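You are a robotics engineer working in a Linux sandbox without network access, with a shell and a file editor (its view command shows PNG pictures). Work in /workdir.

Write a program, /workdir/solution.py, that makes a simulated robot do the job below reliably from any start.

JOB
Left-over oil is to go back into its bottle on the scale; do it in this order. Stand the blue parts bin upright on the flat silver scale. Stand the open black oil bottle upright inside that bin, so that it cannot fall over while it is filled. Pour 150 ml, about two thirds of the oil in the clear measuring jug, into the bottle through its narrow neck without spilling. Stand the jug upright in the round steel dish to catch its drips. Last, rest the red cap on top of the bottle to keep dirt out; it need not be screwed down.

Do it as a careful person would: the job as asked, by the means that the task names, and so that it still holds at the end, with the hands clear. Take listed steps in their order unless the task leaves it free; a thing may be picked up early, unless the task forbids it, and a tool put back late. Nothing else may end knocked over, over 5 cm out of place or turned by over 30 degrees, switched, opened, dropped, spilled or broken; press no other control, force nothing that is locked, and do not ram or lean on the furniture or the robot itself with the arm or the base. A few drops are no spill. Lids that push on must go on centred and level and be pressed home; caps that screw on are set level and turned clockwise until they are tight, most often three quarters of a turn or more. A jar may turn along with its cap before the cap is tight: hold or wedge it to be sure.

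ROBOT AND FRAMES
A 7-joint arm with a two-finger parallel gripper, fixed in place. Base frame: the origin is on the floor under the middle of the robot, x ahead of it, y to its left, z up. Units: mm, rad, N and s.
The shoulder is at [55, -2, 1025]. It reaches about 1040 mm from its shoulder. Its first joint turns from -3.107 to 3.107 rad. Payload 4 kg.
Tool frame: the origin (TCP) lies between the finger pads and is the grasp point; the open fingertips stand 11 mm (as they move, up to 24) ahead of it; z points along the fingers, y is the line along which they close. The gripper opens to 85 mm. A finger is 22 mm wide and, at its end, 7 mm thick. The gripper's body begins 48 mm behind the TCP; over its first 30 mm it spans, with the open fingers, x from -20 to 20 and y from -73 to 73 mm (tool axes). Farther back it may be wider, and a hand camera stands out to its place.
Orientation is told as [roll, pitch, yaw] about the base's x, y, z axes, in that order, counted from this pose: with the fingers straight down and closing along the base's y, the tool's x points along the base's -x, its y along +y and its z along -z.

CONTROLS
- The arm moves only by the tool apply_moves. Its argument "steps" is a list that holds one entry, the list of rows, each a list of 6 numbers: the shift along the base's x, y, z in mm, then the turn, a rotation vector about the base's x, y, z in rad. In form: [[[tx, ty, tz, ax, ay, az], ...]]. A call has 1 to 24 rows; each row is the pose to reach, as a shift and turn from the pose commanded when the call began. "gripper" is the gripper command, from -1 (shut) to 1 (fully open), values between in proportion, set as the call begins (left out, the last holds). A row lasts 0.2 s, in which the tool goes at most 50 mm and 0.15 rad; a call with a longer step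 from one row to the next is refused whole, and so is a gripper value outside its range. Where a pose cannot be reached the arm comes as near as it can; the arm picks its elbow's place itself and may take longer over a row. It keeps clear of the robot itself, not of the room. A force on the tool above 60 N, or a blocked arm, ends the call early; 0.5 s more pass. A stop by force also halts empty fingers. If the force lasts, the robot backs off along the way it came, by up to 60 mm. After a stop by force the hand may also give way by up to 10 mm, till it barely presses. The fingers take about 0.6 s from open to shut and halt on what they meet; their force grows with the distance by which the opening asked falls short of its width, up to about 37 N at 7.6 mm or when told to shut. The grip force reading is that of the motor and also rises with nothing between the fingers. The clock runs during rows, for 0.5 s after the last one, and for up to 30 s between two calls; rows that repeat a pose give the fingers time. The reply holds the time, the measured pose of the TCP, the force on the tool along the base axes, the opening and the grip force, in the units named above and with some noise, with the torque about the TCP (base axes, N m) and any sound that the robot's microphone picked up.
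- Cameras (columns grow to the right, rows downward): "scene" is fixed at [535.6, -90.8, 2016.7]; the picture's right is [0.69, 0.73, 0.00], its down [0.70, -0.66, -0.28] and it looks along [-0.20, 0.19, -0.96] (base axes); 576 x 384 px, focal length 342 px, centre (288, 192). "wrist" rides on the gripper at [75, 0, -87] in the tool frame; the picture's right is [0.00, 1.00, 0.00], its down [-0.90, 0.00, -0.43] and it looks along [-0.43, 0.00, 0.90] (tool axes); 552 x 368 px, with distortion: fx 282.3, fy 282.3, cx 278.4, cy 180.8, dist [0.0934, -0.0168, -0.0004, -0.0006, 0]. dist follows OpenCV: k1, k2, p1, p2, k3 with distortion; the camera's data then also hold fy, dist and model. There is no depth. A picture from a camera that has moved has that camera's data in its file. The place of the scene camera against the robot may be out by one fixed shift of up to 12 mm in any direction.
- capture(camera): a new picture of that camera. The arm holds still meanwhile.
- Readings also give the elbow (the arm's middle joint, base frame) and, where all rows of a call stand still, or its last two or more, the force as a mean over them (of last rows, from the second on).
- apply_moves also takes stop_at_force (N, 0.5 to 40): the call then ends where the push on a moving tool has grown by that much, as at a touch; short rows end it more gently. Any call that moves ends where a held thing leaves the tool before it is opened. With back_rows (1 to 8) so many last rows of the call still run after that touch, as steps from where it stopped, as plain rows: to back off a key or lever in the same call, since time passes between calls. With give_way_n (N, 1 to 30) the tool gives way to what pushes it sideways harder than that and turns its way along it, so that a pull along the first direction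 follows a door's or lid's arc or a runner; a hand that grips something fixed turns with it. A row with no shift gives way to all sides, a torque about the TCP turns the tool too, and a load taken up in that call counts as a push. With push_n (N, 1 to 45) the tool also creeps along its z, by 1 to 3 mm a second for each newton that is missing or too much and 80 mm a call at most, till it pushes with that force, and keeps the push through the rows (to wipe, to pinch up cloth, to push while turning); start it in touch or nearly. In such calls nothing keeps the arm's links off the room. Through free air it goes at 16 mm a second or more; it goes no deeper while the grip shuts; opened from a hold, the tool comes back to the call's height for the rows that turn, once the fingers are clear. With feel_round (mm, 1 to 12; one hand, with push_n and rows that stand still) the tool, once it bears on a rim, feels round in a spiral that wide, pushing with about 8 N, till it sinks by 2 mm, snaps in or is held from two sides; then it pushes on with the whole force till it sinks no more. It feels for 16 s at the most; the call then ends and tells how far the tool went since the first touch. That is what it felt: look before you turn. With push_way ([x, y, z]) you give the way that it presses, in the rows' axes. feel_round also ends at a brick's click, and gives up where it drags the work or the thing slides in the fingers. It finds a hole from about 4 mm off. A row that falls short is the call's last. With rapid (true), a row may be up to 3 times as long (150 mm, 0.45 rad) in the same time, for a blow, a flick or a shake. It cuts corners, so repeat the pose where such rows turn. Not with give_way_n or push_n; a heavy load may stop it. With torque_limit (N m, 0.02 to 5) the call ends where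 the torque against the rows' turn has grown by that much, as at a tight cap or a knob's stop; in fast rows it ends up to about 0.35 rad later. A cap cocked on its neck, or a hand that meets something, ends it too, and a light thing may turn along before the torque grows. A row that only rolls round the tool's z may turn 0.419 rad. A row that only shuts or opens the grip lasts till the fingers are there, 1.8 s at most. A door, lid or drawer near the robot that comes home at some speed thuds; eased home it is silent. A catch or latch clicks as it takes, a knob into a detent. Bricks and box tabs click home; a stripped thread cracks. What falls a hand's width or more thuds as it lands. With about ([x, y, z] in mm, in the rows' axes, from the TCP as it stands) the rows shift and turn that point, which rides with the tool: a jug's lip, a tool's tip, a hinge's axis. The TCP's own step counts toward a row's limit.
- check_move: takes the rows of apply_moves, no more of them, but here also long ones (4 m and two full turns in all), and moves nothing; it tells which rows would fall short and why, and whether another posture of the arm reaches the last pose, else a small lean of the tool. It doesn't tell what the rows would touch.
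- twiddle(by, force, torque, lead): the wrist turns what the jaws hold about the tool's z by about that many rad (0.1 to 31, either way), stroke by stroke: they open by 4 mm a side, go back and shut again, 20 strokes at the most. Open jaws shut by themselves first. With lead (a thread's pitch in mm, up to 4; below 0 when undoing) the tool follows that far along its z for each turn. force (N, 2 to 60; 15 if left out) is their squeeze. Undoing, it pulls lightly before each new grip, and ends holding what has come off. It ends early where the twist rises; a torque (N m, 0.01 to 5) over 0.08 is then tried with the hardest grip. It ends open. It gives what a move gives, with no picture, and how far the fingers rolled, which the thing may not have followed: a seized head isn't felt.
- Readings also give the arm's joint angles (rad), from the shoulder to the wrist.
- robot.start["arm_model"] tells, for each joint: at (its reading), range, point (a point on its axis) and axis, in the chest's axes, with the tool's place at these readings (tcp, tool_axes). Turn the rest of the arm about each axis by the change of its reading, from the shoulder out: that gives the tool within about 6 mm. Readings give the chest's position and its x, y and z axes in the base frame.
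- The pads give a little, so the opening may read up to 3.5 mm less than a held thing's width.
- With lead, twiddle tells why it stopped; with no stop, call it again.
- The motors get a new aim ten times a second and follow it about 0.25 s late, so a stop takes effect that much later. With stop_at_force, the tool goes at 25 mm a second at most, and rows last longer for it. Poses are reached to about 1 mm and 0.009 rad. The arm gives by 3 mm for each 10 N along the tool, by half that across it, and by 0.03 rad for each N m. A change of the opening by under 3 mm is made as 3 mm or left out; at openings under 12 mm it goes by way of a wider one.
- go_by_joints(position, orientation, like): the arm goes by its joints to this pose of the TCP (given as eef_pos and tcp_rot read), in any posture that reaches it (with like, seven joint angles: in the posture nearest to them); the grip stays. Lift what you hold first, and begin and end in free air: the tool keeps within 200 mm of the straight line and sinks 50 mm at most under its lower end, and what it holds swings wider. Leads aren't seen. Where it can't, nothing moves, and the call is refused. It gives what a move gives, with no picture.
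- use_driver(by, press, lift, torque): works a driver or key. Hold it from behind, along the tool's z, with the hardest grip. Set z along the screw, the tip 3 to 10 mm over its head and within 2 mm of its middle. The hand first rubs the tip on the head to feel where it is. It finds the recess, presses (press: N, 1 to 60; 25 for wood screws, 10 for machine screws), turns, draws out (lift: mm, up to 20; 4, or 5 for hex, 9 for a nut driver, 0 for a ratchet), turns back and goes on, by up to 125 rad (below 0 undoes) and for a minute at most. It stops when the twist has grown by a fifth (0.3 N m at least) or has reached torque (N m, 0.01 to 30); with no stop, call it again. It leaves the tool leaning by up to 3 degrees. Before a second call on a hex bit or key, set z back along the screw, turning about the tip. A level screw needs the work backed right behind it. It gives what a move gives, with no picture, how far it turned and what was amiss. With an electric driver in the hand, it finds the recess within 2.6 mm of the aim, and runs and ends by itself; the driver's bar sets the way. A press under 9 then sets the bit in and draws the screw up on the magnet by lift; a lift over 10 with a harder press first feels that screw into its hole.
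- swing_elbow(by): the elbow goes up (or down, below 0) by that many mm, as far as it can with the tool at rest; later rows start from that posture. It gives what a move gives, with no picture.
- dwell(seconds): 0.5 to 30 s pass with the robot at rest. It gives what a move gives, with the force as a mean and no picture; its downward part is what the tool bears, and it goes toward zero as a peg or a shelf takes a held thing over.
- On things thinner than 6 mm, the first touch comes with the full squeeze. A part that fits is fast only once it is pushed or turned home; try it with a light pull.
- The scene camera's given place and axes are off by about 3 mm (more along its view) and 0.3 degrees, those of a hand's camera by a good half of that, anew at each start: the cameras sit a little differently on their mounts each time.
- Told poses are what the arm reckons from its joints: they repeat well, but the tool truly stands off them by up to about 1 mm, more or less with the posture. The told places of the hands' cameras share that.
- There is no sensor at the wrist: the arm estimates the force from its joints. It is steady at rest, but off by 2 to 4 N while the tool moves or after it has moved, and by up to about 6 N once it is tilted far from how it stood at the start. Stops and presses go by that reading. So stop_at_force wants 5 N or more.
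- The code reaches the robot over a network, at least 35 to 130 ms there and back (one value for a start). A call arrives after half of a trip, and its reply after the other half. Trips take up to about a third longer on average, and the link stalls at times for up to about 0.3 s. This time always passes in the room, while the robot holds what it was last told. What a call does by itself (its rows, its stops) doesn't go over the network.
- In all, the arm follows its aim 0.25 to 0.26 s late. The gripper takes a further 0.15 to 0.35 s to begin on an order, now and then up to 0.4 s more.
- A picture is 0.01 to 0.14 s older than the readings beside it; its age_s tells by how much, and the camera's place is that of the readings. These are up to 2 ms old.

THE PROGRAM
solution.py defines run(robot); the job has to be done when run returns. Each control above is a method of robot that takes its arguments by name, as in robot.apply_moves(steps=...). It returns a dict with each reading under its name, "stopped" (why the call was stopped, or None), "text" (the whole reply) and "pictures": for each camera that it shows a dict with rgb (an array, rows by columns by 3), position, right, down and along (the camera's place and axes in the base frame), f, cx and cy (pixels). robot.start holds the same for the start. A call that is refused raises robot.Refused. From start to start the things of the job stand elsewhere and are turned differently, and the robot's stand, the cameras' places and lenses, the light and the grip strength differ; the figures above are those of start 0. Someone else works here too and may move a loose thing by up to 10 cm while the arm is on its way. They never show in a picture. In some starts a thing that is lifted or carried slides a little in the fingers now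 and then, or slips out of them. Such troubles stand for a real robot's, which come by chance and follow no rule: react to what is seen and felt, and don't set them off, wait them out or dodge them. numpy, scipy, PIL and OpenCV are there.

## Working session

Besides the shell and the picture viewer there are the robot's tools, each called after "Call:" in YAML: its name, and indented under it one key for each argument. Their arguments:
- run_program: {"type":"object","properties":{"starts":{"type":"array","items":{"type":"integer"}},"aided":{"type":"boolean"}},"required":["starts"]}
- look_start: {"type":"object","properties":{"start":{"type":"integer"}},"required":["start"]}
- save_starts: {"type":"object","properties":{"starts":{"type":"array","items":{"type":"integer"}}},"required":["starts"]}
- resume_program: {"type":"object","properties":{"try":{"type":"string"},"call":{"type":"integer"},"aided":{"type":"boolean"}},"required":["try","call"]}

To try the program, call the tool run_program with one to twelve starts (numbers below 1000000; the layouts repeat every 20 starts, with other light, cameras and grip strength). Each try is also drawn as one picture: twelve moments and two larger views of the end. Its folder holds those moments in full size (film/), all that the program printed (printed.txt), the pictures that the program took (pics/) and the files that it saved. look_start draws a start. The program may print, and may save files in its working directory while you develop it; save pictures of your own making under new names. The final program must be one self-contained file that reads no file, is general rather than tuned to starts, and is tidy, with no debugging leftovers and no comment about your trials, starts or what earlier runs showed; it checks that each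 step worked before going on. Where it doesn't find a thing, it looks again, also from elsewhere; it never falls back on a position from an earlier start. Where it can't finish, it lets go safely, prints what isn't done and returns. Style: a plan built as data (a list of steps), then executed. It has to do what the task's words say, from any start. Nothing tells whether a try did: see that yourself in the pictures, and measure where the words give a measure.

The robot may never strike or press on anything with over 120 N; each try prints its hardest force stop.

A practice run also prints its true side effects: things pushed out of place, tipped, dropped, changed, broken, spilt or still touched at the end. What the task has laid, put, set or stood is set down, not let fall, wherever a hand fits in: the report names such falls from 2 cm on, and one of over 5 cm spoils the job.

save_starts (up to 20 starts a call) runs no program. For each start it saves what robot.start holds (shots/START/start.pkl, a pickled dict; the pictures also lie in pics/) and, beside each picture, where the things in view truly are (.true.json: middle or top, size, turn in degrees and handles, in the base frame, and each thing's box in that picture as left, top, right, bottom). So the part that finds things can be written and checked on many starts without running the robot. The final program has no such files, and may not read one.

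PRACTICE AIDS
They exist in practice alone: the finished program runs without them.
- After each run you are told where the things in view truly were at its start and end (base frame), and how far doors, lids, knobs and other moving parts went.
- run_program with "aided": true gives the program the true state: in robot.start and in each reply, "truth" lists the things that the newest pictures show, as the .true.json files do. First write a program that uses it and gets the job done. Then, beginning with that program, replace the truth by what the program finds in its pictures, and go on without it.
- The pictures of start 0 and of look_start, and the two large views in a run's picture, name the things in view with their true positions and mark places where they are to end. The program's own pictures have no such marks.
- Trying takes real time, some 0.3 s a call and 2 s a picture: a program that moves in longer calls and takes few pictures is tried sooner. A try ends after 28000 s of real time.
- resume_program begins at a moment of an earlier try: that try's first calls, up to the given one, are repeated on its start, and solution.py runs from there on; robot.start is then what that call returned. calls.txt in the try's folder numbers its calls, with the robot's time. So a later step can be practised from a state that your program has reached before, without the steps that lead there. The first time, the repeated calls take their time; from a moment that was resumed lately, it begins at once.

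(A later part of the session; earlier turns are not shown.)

View /tmp/a.png

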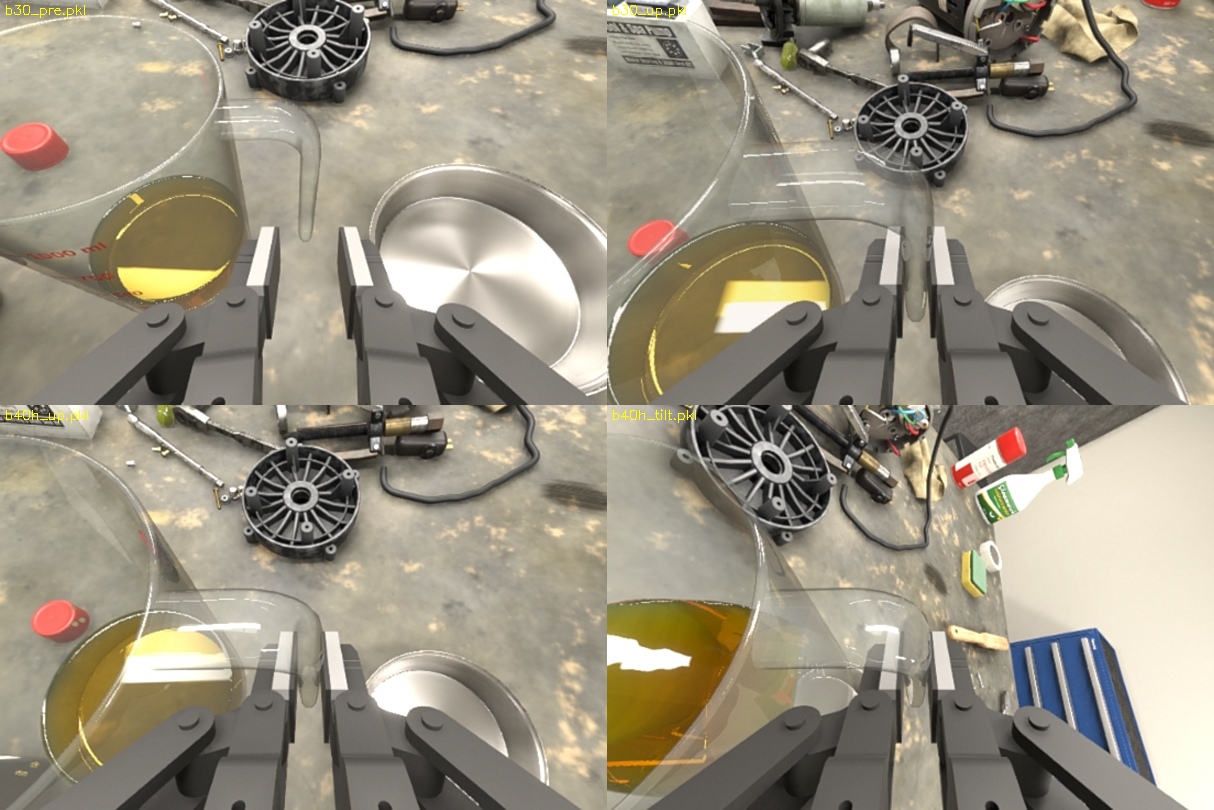

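```bash
cd /workdir && ls -la . dev runs && cat dev/core.py
```

```text
.:
total 48
drwxr-xr-x  7 agent agent  4096 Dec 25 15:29 .
drwxr-xr-x 22 root  root   4096 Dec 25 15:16 ..
drwxr-xr-x  2 agent agent  4096 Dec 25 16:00 dev
drwxr-xr-x  2 agent agent  4096 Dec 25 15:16 pics
drwxr-xr-x 16 agent agent  4096 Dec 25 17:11 runs
drwxr-xr-x 22 agent agent  4096 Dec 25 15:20 shots
-rw-r--r--  1 agent agent 17548 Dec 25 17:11 solution.py
drwxr-xr-x  3 agent agent  4096 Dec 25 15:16 start0

dev:
total 64
drwxr-xr-x 2 agent agent 4096 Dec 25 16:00 .
drwxr-xr-x 7 agent agent 4096 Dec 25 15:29 ..
-rw-r--r-- 1 agent agent 9433 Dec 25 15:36 core.py
-rw-r--r-- 1 agent agent 6628 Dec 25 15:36 exp1.py
-rw-r--r-- 1 agent agent 1692 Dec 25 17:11 exp2.py
-rw-r--r-- 1 agent agent 2320 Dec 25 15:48 exp3.py
-rw-r--r-- 1 agent agent  581 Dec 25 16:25 exp4.py
-rw-r--r-- 1 agent agent 6423 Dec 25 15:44 exp_common.py
-rw-r--r-- 1 agent agent 4431 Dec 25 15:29 lib0.py
-rw-r--r-- 1 agent agent  713 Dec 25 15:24 mont.py
-rw-r--r-- 1 agent agent 1711 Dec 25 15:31 vis0.py

runs:
total 64
drwxr-xr-x 16 agent agent 4096 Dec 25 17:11 .
drwxr-xr-x  7 agent agent 4096 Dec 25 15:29 ..
drwxr-xr-x  4 agent agent 4096 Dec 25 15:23 002_start0
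drwxr-xr-x  4 agent agent 4096 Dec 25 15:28 003_start11
drwxr-xr-x  4 agent agent 4096 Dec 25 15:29 004_start11
drwxr-xr-x  4 agent agent 4096 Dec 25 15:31 005_start11
drwxr-xr-x  4 agent agent 4096 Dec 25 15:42 006_start0
drwxr-xr-x  4 agent agent 4096 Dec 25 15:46 007_start3
drwxr-xr-x  4 agent agent 4096 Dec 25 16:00 008_start0
drwxr-xr-x  4 agent agent 4096 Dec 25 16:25 009_start0
drwxr-xr-x  4 agent agent 4096 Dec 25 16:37 010_start0
drwxr-xr-x  4 agent agent 4096 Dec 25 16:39 011_start0
drwxr-xr-x  4 agent agent 4096 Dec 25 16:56 012_start0
drwxr-xr-x  4 agent agent 4096 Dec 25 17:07 013_start0
drwxr-xr-x  4 agent agent 4096 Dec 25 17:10 014_start3
drwxr-xr-x  4 agent agent 4096 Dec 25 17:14 015_start11
import math
from dataclasses import dataclass

import cv2
import numpy as np
from scipy import ndimage, optimize
from scipy.spatial.transform import Rotation

X, Y, Z = np.eye(3)
TOOL_DOWN = np.diag([-1.0, 1.0, -1.0])
CAMERA_AT = np.array([75.0, 0.0, -87.0])
CAMERA_LEAN = math.radians(25.6)
MAST = np.array([-60.0, 170.0])
BENCH = 860.0


# ---------------------------------------------------------------- poses

def unit(v):
    return np.asarray(v, float) / np.linalg.norm(v)


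def turn(axis, angle):
    return Rotation.from_rotvec(np.asarray(axis, float) * angle).as_matrix()


def pose(at=(0, 0, 0), axes=np.eye(3)):
    T = np.eye(4)
    T[:3, :3], T[:3, 3] = axes, at
    return T


def standing(x, y, z, yaw):
    return pose((x, y, z), turn(Z, yaw))


def shifted(T, by):
    return pose(T[:3, 3] + by, T[:3, :3])


def placed(T, points):
    return np.asarray(points, float) @ T[:3, :3].T + T[:3, 3]


def inverse(T):
    return pose(-T[:3, :3].T @ T[:3, 3], T[:3, :3].T)


def yaw_of(T):
    return math.atan2(T[1, 0], T[0, 0])


def wrap(angle):
    return (angle + math.pi) % (2 * math.pi) - math.pi


def difference(A, B):
    """Shift and rotation vector that lead from pose A to pose B."""
    return B[:3, 3] - A[:3, 3], Rotation.from_matrix(B[:3, :3] @ A[:3, :3].T).as_rotvec()


def between(A, B, share):
    shift, spin = difference(A, B)
    return pose(A[:3, 3] + share * shift, turn(spin, share) @ A[:3, :3])


def tool_axes(heading, lean=0.0):
    """Fingers down, the camera on the side `heading`, the fingers leaning towards that side by `lean`."""
    return turn(Z, heading + math.pi) @ turn(Y, lean) @ TOOL_DOWN


def resample(route, step, step_angle):
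    """Poses along a route, no more than the given steps apart."""
    out = []
    for A, B in zip(route, route[1:]):
        shift, spin = difference(A, B)
        count = max(1, math.ceil(max(np.linalg.norm(shift) / step, np.linalg.norm(spin) / step_angle)))
        out += [between(A, B, k / count) for k in range(1, count + 1)]
    return out


# ---------------------------------------------------------------- kinematics

class Kinematics:
    """The arm's geometry, used to choose grips and postures that keep a whole move in reach."""

    def __init__(self, start):
        model = start["arm_model"]
        origin, axes = np.array(start["chest position"]), np.array(start["chest axes"]).T
        self.zero = np.array(model["at"])
        self.low, self.high = np.array(model["range"]).T
        self.points = np.array(model["point"]) @ axes.T + origin
        self.axes = np.array([unit(axes @ a) for a in model["axis"]])
        self.tool = pose(axes @ model["tcp"] + origin,
                         Rotation.from_matrix(axes @ np.array(model["tool_axes"]).T).as_matrix())
        self.skew = [np.cross(np.eye(3), a) for a in self.axes]
        self.hand = np.linalg.norm(self.tool[:3, 3] - self.points[5])

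    def forward(self, q):
        """Tool place, tool axes, joint places and joint axes for many postures at once."""
        R, t = np.tile(np.eye(3), (len(q), 1, 1)), np.zeros((len(q), 3))
        points, axes = [], []
        for j, K in enumerate(self.skew):
            points.append(R @ self.points[j] + t)
            axes.append(R @ self.axes[j])
            angle = (q[:, j] - self.zero[j])[:, None, None]
            R = R @ (np.eye(3) + np.sin(angle) * K + (1 - np.cos(angle)) * (K @ K))
            t = points[-1] - R @ self.points[j]
        return R @ self.tool[:3, 3] + t, R @ self.tool[:3, :3], np.stack(points, 1), np.stack(axes, 1)

    def track(self, q, goals, rounds):
        """Least joint motion towards the goals, as the arm itself moves; gives postures and their cost."""
        for left in range(rounds, -1, -1):
            at, R, points, axes = self.forward(q)
            error = np.hstack([(goals[:, :3, 3] - at) / 300,
                               Rotation.from_matrix(goals[:, :3, :3] @ R.transpose(0, 2, 1)).as_rotvec()])
            if left:
                J = np.concatenate([np.cross(axes, at[:, None] - points) / 300, axes], 2)
                step = (J @ np.linalg.solve(J.transpose(0, 2, 1) @ J + 1e-3 * np.eye(6), error[..., None]))[..., 0]
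                step /= np.maximum(1, np.abs(step).max(1, keepdims=True) / 0.4)
                q = np.clip(q + step, self.low, self.high)
        return q, self.strain(q, points, at) + 300 * np.maximum(0, np.linalg.norm(error, axis=1) - 0.004)

    def strain(self, q, points, at):
        """Cost of coming near joint limits, the robot's mast, or the things on the bench."""
        margin = np.minimum(q - self.low, self.high - q)
        cost = 6 * (np.maximum(0, np.array([.4, .4, .4, .35, .4, .3, .4]) - margin) ** 2).sum(1) / 0.16
        elbow, wrist = points[:, 3], points[:, 5]
        links = np.stack([elbow, (points[:, 1] + elbow) / 2, (elbow + wrist) / 2, wrist, (wrist + at) / 2, at], 1)
        mast = np.linalg.norm(links[..., :2] - MAST, axis=2) - np.clip((links[..., 2] - 1330) * 0.8, 0, 90)
        cost += 6 * (np.maximum(0, 170 - mast.min(1)) / 70) ** 2
        cost += 3 * (np.maximum(0, BENCH + 400 - elbow[:, 2]) / 100) ** 2
        return cost + 0.05 * q[:, 2] ** 2

    def seeds(self, T):
        wrist = T[:3, 3] - self.hand * T[:3, 2] - self.points[1]
        side = math.atan2(wrist[1], wrist[0])
        return [[side + 0.7 * swing, 0.45, swing, 1.4, 0.0, 1.2, roll]
                for swing in (-0.7, 0.0, 0.7) for roll in (-1.6, 1.6)]

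    def rate(self, routes, start=None):
        """Cost of each route and the posture to begin it in (any posture, unless `start` is given)."""
        paths = [[route[0]] + resample(route, 50, 0.15) for route in routes]
        owners = [(i, seed) for i, path in enumerate(paths)
                  for seed in (self.seeds(path[0]) if start is None else [start])]
        which, q = np.array([i for i, _ in owners]), np.array([seed for _, seed in owners], float)
        worst, total = np.zeros(len(q)), np.zeros(len(q))
        longest = max(map(len, paths))
        for k in range(longest):
            goals = np.array([path[min(k, len(path) - 1)] for path in paths])[which]
            moved, cost = self.track(q, goals, 3 if k else 25)
            if k:
                cost += 10 * np.maximum(0, np.abs(moved - q).max(1) - 0.35)
            else:
                first = moved
            q, worst, total = moved, np.maximum(worst, cost), total + cost
        cost = worst + 0.2 * total / longest
        best = [min(np.flatnonzero(which == i), key=cost.__getitem__) for i in range(len(routes))]
        return cost[best], first[best]


# ---------------------------------------------------------------- the arm

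class Trouble(Exception):
    """A step did not go as planned."""


class Arm:
    def __init__(self, robot):
        self.robot = robot
        self.model = Kinematics(robot.start)
        self.note(robot.start)

    def note(self, reply):
        self.reply = reply
        self.pose = pose(reply["eef_pos"], Rotation.from_euler("xyz", reply["tcp_rot"]).as_matrix() @ TOOL_DOWN)
        self.joints, self.width = np.array(reply["joint angles"]), reply["width"]
        return reply

    def rows(self, poses):
        return [[np.concatenate(difference(self.pose, T)).tolist() for T in poses]]

    def play(self, poses, **options):
        """Runs through poses, one a row; gives the reason if the arm stopped early."""
        calls = math.ceil(len(poses) / 24)
        for part in np.array_split(np.array(poses), calls):
            reply = self.note(self.robot.apply_moves(steps=self.rows(part), **options))
            if reply["stopped"]:
                return reply["stopped"]
            shift, spin = difference(self.pose, part[-1])
            if np.linalg.norm(shift) > 8 or np.linalg.norm(spin) > 0.06:
                raise Trouble("a pose was out of reach: " + reply['text'])
        return None

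    def move(self, *route, speed=150.0, rate=0.6, **options):
        """Moves along a route (mm/s, rad/s), easing in and out of each leg."""
        poses = []
        for A, B in zip((self.pose, *route), route):
            shift, spin = difference(A, B)
            count = math.ceil(1.3 * max(np.linalg.norm(shift) / speed, np.linalg.norm(spin) / rate) / 0.2 + 0.5)
            share = np.arange(1, count + 1) / count
            poses += [between(A, B, s) for s in share - 0.6 * np.sin(2 * math.pi * share) / (4 * math.pi)]
        stopped = self.play(poses, **options)
        if stopped:
            raise Trouble(f"the arm stopped: {stopped}")

    def jump(self, T, posture):
        angles = Rotation.from_matrix(T[:3, :3] @ TOOL_DOWN).as_euler("xyz")
        self.note(self.robot.go_by_joints(position=T[:3, 3].tolist(), orientation=angles.tolist(),
                                          like=posture.tolist()))

    def grip(self, width):
        command = float(np.clip(width / 42.5 - 1, -1, 1))
        self.note(self.robot.apply_moves(steps=[[[0.0] * 6] * 4], gripper=command))

    def touch_down(self, depth, force=6.0, speed=10.0):
        """Sinks by at most `depth` and tells whether something was met."""
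        count = math.ceil(depth / (0.2 * speed))
        poses = [shifted(self.pose, -Z * depth * k / count) for k in range(1, count + 1)]
        return bool(self.play(poses, stop_at_force=force))

    def picture(self, camera="wrist"):
        return self.robot.capture(camera=camera)["pictures"][camera]
```

```bash
cd /workdir && cat dev/exp_common.py dev/exp2.py dev/vis0.py dev/mont.py
```

```text
import pickle
SIZES={'bin':('parts bin',125),'bottle':('motor oil bottle',223),'jug':('measuring jug',145),'cap':('lid',22),'scale':('kitchen scale',18),'dish':('steel parts dish',42)}
class Truth:
    def __init__(s,robot): s.robot=robot; s.T={}; s.raw={}; s.upd(robot.start)
    def upd(s,rep):
        for t in rep.get('truth',[]):
            s.raw[t['name']]=t
        for k,(n,h) in SIZES.items():
            if n in s.raw:
                t=s.raw[n]; T=standing(t['centre'][0],t['centre'][1],t['foot_top_z'][0],math.radians(t['yaw']))
                if k=='jug': T=T@pose((-14,0,0))
                s.T[k]=T
        if 'scale' not in s.T:
            t=s.raw['kitchen scale pan']; s.T['scale']=standing(*t['top'][:2],860,math.radians(t['yaw']))@pose((0,-18,0))
        if 'dish' not in s.T and 'dish' in s.raw:
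            t=s.raw['dish']; s.T['dish']=standing(*t['top'][:2],860,0)
def snap(A,TR,name,thing=None,cam='wrist'):
    rep=A.robot.capture(camera=cam); TR.upd(rep)
    pickle.dump(dict(pic=rep['pictures'][cam],pose=A.pose,truth=rep.get('truth')),open(name+'.pkl','wb'))
    msg=f"{name} t={A.reply['clock']} tcp={A.pose[:3,3].round(1)} w={A.width} F={A.reply['contact_force']} q={A.joints.round(2)}"
    if thing:
        t=TR.raw[SIZES[thing][0]]
        msg+=f" | {t['centre']} yaw {t['yaw']} tilt {t['tilt']} {t['foot_top_z']} inhand {placed(inverse(A.pose),t['centre']).round(1)}"
    print(msg)
def choose(A,opts,routes,extra=None):
    cost,q=A.model.rate(routes)
    if extra is not None: cost=cost+extra
    i=int(np.argmin(cost)); print('choice',np.round(opts[i],2),round(cost[i],2),q[i].round(2)); return opts[i],routes[i],q[i]
def goto(A,T,q):
    up=shifted(A.pose,Z*max(0,1170-A.pose[2,3]))
    if A.pose[2,3]<1150: A.move(up)
    A.jump(T,q)
def carry(src,dst,G,h):
    a=shifted(src,Z*(h-src[2,3])); b=shifted(dst,Z*(h-dst[2,3]))
    g=src@G
    return [shifted(g,Z*max(60,1130-g[2,3])),g,a@G,b@G,shifted(dst,Z*8)@G,shifted(dst,Z*60)@G]
def do_bin(A,TR):
    opts=[(s,f,l,y) for s in(1,-1) for f in(1,-1) for l in(0,.35,-.35) for y in(1,-1)]
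    def route(s,f,l,y):
        G=pose((s*73,10,110),tool_axes(f*math.pi/2,l))
        dst=TR.T['scale']@standing(0,22,18,y*math.pi/2)
        return carry(TR.T['bin'],dst,G,920)
    o,r,q=choose(A,opts,[route(*o) for o in opts],[abs(o[2]) for o in opts])
    goto(A,r[0],q); A.grip(36); A.move(r[1]); snap(A,TR,'bin0','bin'); A.grip(0); snap(A,TR,'bin1','bin')
    A.move(r[2],speed=80); snap(A,TR,'bin2','bin'); A.move(r[3],r[4]); snap(A,TR,'bin3','bin')
    print('touch',A.touch_down(20)); snap(A,TR,'bin4','bin'); A.grip(36); A.move(r[5]); snap(A,TR,'bin5','bin')
def do_bottle(A,TR):
    opts=[(h,l) for h in np.radians(np.arange(0,360,90)) for l in(0,.3,-.3)]
    def route(h,l):
        G=pose((0,0,212),tool_axes(h,l)); b=TR.T['bottle']
        dy=wrap(2*(yaw_of(TR.T['bin'])+math.pi/2-yaw_of(b)))/2
        dst=standing(*TR.T['bin'][:2,3],882,yaw_of(b)+dy)
        return carry(b,dst,G,1020)
    o,r,q=choose(A,opts,[route(*o) for o in opts],[abs(o[1])+abs(math.sin(o[0])) for o in opts])
    goto(A,r[0],q); A.grip(0); A.move(shifted(r[1],Z*50)); print('probe',A.touch_down(45),A.pose[:3,3]); A.move(r[0])
    A.grip(70); A.move(r[1]); snap(A,TR,'bot0','bottle'); A.grip(0); snap(A,TR,'bot1','bottle')
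    A.move(r[2],speed=100); snap(A,TR,'bot2','bottle'); A.move(r[3],r[4]); snap(A,TR,'bot3','bottle')
    print('touch',A.touch_down(20)); snap(A,TR,'bot4','bottle'); A.grip(70); A.move(r[5]); snap(A,TR,'bot5','bottle')
LIP=np.array([-72,0,145.])
def jug_at(mouth,yaw,tilt,back=5,up=14):
    away=np.clip((math.radians(55)-tilt)/math.radians(40),0,1)
    R=turn(Z,yaw)@turn(Y,-tilt)
    lip=mouth+turn(Z,yaw)@[back+60*away,0,up+45*min(1,away*1.5)]
    return pose(lip-R@LIP,R)
def do_jug(A,TR):
    mouth=TR.T['bottle'][:3,3]+Z*211
    J=TR.T['jug']
    opts=[(f,a,y) for f in(1,-1) for a in(.26,0) for y in np.radians(np.arange(-180,180,20))]
    def grasp(f,a): return pose((90,0,120),tool_axes(math.pi if f>0 else 0,-a*f))
    def route(f,a,y):
        G=grasp(f,a); yaw=yaw_of(J)+y
        r=[shifted(J@G,Z*120),J@G,shifted(J@G,Z*160)]
        return r+[jug_at(mouth,yaw,math.radians(t))@G for t in(0,20,40,60,84)]
    o,r,q=choose(A,opts,[route(*o) for o in opts],[abs(o[2])*.2+(o[0]<0)*.5+(o[1]==0) for o in opts])
    G=grasp(*o[:2]); yaw=yaw_of(J)+o[2]
    goto(A,r[0],q); A.grip(50); A.move(r[1]); snap(A,TR,'jug0','jug'); A.grip(0); snap(A,TR,'jug1','jug')
    A.move(r[2],speed=80); snap(A,TR,'jug2','jug'); A.move(r[3]); snap(A,TR,'jug3','jug')
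    A.play([jug_at(mouth,yaw,math.radians(t))@G for t in np.arange(3,55,3)]); snap(A,TR,'jug4','jug')
    for t in range(56,80,2):
        A.play([jug_at(mouth,yaw,math.radians(k))@G for k in np.linspace(t-2,t,6)[1:]]+[jug_at(mouth,yaw,math.radians(t))@G]*8)
        snap(A,TR,f'pour{t}','jug',cam='scene')
        if t in(66,72): snap(A,TR,f'pourw{t}')
    A.play([jug_at(mouth,yaw,math.radians(t))@G for t in np.arange(76,-1,-4)]); snap(A,TR,'jug5','jug')
    D=TR.T['dish']; here=A.pose@inverse(G)
    opts=[(y,) for y in np.radians(np.arange(-170,180,20))]
    def route2(y):
        dst=standing(*D[:2,3],874,yaw+y)
        return [A.pose,shifted(dst,Z*(here[2,3]-874))@G,shifted(dst,Z*8)@G]
    rs=[route2(*o) for o in opts]; cost,_=A.model.rate(rs,A.joints); i=int(np.argmin(cost+[abs(o[0])*.2 for o in opts])); print('dish',opts[i],cost[i])
    A.move(*rs[i][1:]); snap(A,TR,'jug6','jug'); print('touch',A.touch_down(20)); snap(A,TR,'jug7','jug'); A.grip(50); A.move(shifted(A.pose,Z*100)); snap(A,TR,'jug8','jug')
def do_cap(A,TR):
    opts=[(h,l) for h in np.radians(np.arange(0,360,30)) for l in(0,)]
    def route(h,l):
        G=pose((0,0,26),tool_axes(h,l)); b=TR.T['cap']
        dst=standing(*TR.T['bottle'][:2,3],TR.T['bottle'][2,3]+222,yaw_of(b))
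        return carry(b,dst,G,1130)
    o,r,q=choose(A,opts,[route(*o) for o in opts])
    goto(A,r[0],q); A.grip(70); A.move(r[1]); snap(A,TR,'cap0','cap'); A.grip(30); snap(A,TR,'cap1','cap')
    A.move(r[2],speed=100); snap(A,TR,'cap2','cap'); A.move(r[3],r[4]); snap(A,TR,'cap3','cap')
    print('touch',A.touch_down(40)); snap(A,TR,'cap4','cap'); A.grip(70); A.move(r[5]); snap(A,TR,'cap5','cap')
def read(A,TR,name):
    S=TR.T['scale']; y=yaw_of(S)
    cam=placed(S,(0,-130,290)); R=tool_axes(y+math.pi/2,0.45)
    T=pose(cam-R@CAMERA_AT,R)
    c,q=A.model.rate([[T,T]]); goto(A,T,q[0]); snap(A,TR,name)
def side_grasp(side,beta,z,ahead=8,r=95.5):
    R=tool_axes(side*math.pi/2,math.pi/2-beta)
    return pose(np.array([r,0,z])-ahead*R[:,2],R)
def rep(A,TR,name,G):
    r=A.robot.capture(camera='wrist'); TR.upd(r); t=TR.raw['measuring jug']
    pickle.dump(dict(pic=r['pictures']['wrist'],pose=A.pose,truth=r.get('truth')),open(name+'.pkl','wb'))
    J=A.pose@inverse(G); cmd=math.degrees(math.acos(min(1,J[2,2])))
    print(f"{name} w={A.width} gf={A.reply['gripper_force']} cmdtilt={cmd:.1f} tilt={t['tilt']} dyaw={math.degrees(wrap(math.radians(t['yaw'])-yaw_of(J))):.0f} off={(placed(inverse(J),t['centre'])-[14,0,72.5]).round(1)}")
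def run(robot):
    np.set_printoptions(suppress=True,linewidth=200)
    A=Arm(robot); TR=Truth(robot)
    tests=[('b30',.52,80,10),('b30d',.52,80,3),('b40h',.7,95,10),('b20l',.35,60,4)]
    for k,(name,b,z,ah) in enumerate(tests):
        G=side_grasp(1,b,z,ah); J=TR.T['jug']
        g=J@G; pre=g@pose((0,0,-70))
        if k==0:
            hub=pose((450,-100,1200),pre[:3,:3]); c,q=A.model.rate([[hub,pre,g]]); goto(A,hub,q[0])
        A.grip(24); A.move(pre); rep(A,TR,name+'_pre',G); A.move(g,speed=60); rep(A,TR,name+'_in',G); A.grip(0); rep(A,TR,name+'_shut',G)
        up=shifted(J,Z*110)
        A.move(up@G,speed=60); robot.dwell(seconds=2); rep(A,TR,name+'_up',G)
        robot.dwell(seconds=15); rep(A,TR,name+'_wait',G)
        tl=up@pose((95,0,80))@pose(axes=turn(Y,-math.radians(52)))@pose((-95,0,-80))
        tl=shifted(tl,Z*30)
        A.move(tl@G); rep(A,TR,name+'_tilt',G)
        A.move(up@G); rep(A,TR,name+'_back',G)
        A.move(shifted(g,Z*25)); A.move(g,speed=30); A.grip(24); A.move(pre); TR.upd(robot.capture(camera='scene'))
import numpy as np, cv2, pickle, math
Z=np.array([0,0,1.0])
def project(pic,P):
    P=np.asarray(P,float); d=P-np.asarray(pic['position'])
    z=np.maximum(d@np.asarray(pic['along']),1e-3); x=d@np.asarray(pic['right'])/z; y=d@np.asarray(pic['down'])/z
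    if 'dist' in pic:
        k1,k2,p1,p2,k3=pic['dist']; r2=np.minimum(x*x+y*y,2.5); g=1+r2*(k1+r2*(k2+r2*k3))
        x,y=x*g+2*p1*x*y+p2*(r2+2*x*x),y*g+p1*(r2+2*y*y)+2*p2*x*y
    return np.stack([pic['f']*x+pic['cx'],pic.get('fy',pic['f'])*y+pic['cy']],-1)
def rectify(pic,o,a,b,ar,br,s,off=0.0):
    A,B=np.meshgrid(np.arange(ar[0],ar[1],1/s),np.arange(br[1],br[0],-1/s))
    uv=(project(pic,o+A[...,None]*a+B[...,None]*b)+off).astype(np.float32)
    return cv2.remap(pic['rgb'],uv[...,0],uv[...,1],cv2.INTER_CUBIC)
def grid(im,ar,br,s,step=10):
    im=np.ascontiguousarray(im[:,:,::-1]); g=im.copy()
    for x in range(math.ceil(ar[0]/step)*step,ar[1],step):
        X=int(round((x-ar[0])*s)); cv2.line(g,(X,0),(X,im.shape[0]),(255,255,0) if x%50 else (0,0,255),1)
        if x%(2*step)==0: cv2.putText(im,str(x),(X+1,10),0,0.35,(0,255,255),1)
    for y in range(math.ceil(br[0]/step)*step,br[1],step):
        Y=int(round((br[1]-y)*s)); cv2.line(g,(0,Y),(im.shape[1],Y),(255,255,0) if y%50 else (0,0,255),1)
        if y%(2*step)==0: cv2.putText(im,str(y),(0,Y-1),0,0.35,(0,255,255),1)
    return cv2.addWeighted(im,0.78,g,0.22,0)
def load(f): return pickle.load(open(f,'rb'))['pic']
def tile(ims,cols):
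    h=max(i.shape[0] for i in ims); w=max(i.shape[1] for i in ims); rows=(len(ims)+cols-1)//cols
    M=np.zeros((rows*h,cols*w,3),np.uint8)
    for k,i in enumerate(ims): M[k//cols*h:k//cols*h+i.shape[0],k%cols*w:k%cols*w+i.shape[1]]=i
    return M
import sys,pickle,cv2,numpy as np
# usage: mont.py out cols scale files...
out,cols,sc=sys.argv[1],int(sys.argv[2]),float(sys.argv[3])
ims=[]
for f in sys.argv[4:]:
    if f.endswith('.pkl'): im=pickle.load(open(f,'rb'))['pic']['rgb'][:,:,::-1].copy()
    else: im=cv2.imread(f)
    im=cv2.resize(im,None,fx=sc,fy=sc,interpolation=cv2.INTER_CUBIC if sc>1 else cv2.INTER_AREA)
    cv2.putText(im,'/'.join(f.split('/')[-1:]),(4,14),0,0.45,(0,255,255),1)
    ims.append(im)
h=max(i.shape[0] for i in ims); w=max(i.shape[1] for i in ims)
rows=(len(ims)+cols-1)//cols
M=np.zeros((rows*h,cols*w,3),np.uint8)
for k,i in enumerate(ims): M[k//cols*h:k//cols*h+i.shape[0],k%cols*w:k%cols*w+i.shape[1]]=i
cv2.imwrite(out,M)
```

```bash
cd /workdir && python3 dev/mont.py /tmp/m.png 3 1.0 shots/{0,1,3,5,8,11,15,17,19}/pics/000_scene.png && python3 dev/mont.py /tmp/m2.png 3 1.0 runs/008_start0/read0.pkl runs/008_start0/rd76.pkl $(ls runs/015_start11/b30_{pre,up,tilt}.pkl) $(ls runs/005_start11/*.pkl | head -4); ls runs/002_start0 runs/005_start11 runs/008_start0 runs/014_start3; cat shots/0/pics/000_scene.true.json | head -c 2500
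```

```text
runs/002_start0:
bin_side.pkl
bin_top.pkl
bot_side.pkl
bot_top.pkl
calls.txt
dish_top.pkl
film
film.png
jug_side.pkl
jug_side1.pkl
jug_top.pkl
lid_top.pkl
pics
printed.txt
scale_top.pkl
solution.py

runs/005_start11:
b0.pkl
b1.pkl
b2.pkl
b3.pkl
calls.txt
film
film.png
j0.pkl
j1.pkl
j2.pkl
j3.pkl
j4.pkl
j5.pkl
j6.pkl
l0.pkl
n0.pkl
n1.pkl
n2.pkl
pics
printed.txt
s0.pkl
solution.py

runs/008_start0:
bin0.pkl
bin1.pkl
bin2.pkl
bin3.pkl
bin4.pkl
bin5.pkl
bot0.pkl
bot1.pkl
bot2.pkl
bot3.pkl
bot4.pkl
bot5.pkl
calls.txt
film
film.png
jug0.pkl
jug1.pkl
jug2.pkl
jug3.pkl
jugpre.pkl
pe60.pkl
pe64.pkl
pe68.pkl
pe72.pkl
pe76.pkl
pe80.pkl
pics
printed.txt
ps60.pkl
ps64.pkl
ps68.pkl
ps72.pkl
ps76.pkl
ps80.pkl
pw60.pkl
pw64.pkl
pw68.pkl
pw72.pkl
pw76.pkl
pw80.pkl
rd00.pkl
rd60.pkl
rd64.pkl
rd68.pkl
rd72.pkl
rd76.pkl
rd80.pkl
read0.pkl
solution.py

runs/014_start3:
a102_2.pkl
a102_p.pkl
a102_w18.pkl
a102_w21.pkl
a72_2.pkl
a72_p.pkl
a80_2.pkl
a80_p.pkl
a80x_2.pkl
a80x_p.pkl
a80y_2.pkl
a80y_p.pkl
a90_2.pkl
a90_p.pkl
a90_w18.pkl
a90z106_2.pkl
a90z106_p.pkl
calls.txt
film
film.png
pics
printed.txt
solution.py
{"time_s": 0.0, "things": [{"name": "parts bin", "centre": [141.0, 453.0, 922.0], "size": [150.0, 235.0, 125.0], "yaw": -45.0, "tilt": 0, "foot_top_z": [860.0, 985.0], "handles": [[60.0, 372.0, 925.0]], "box": [292, 71, 362, 126]}, {"name": "kitchen scale pan", "top": [310.0, 324.0, 878.0], "size": [146.0, 140.0], "yaw": -45.0}, {"name": "motor oil bottle", "centre": [396.0, 141.0, 971.0], "size": [117.0, 58.0, 223.0], "yaw": -45.0, "tilt": 0, "foot_top_z": [860.0, 1083.0], "box": [304, 183, 325, 229]}, {"name": "tub", "top": [141.0, 453.0, 864.0], "size": [136.0, 221.0], "yaw": -45.0}, {"name": "measuring jug", "centre": [562.0, 46.0, 932.0], "size": [173.0, 120.0, 145.0],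 "yaw": -45.0, "tilt": 0, "foot_top_z": [860.0, 1005.0], "handles": [[619.0, -11.0, 940.0]], "box": [312, 234, 353, 295]}, {"name": "dish", "top": [686.0, -106.0, 874.0], "size": [94.0, 94.0], "yaw": -45.0}, {"name": "lid", "centre": [516.0, 233.0, 871.0], "size": [40.0, 40.0, 22.0], "yaw": -45.0, "tilt": 0, "foot_top_z": [860.0, 882.0], "box": [350, 212, 363, 225]}, {"name": "kitchen scale tare button", "centre": [275.0, 211.0, 879.0], "handles": [[275.0, 211.0, 881.0]], "moves": "slides", "axis": [0.0, 0.0, -1.0], "now": -0.0, "shut_open": [0.0, 2.0]}, {"name": "steel parts dish", "centre": [686.0, -106.0, 881.0], "size": [150.0, 146.0, 42.0], "yaw": -45.0, "tilt": 0, "foot_top_z": [860.0, 902.0], "box": [297, 306, 347, 360]}, {"name": "kitchen scale", "centre": [297.0, 311.0, 869.0], "size": [170.0, 220.0, 18.0], "yaw": -45.0, "tilt": 0, "foot_top_z": [860.0, 878.0], "box": [295, 137, 358, 183]}]}
```

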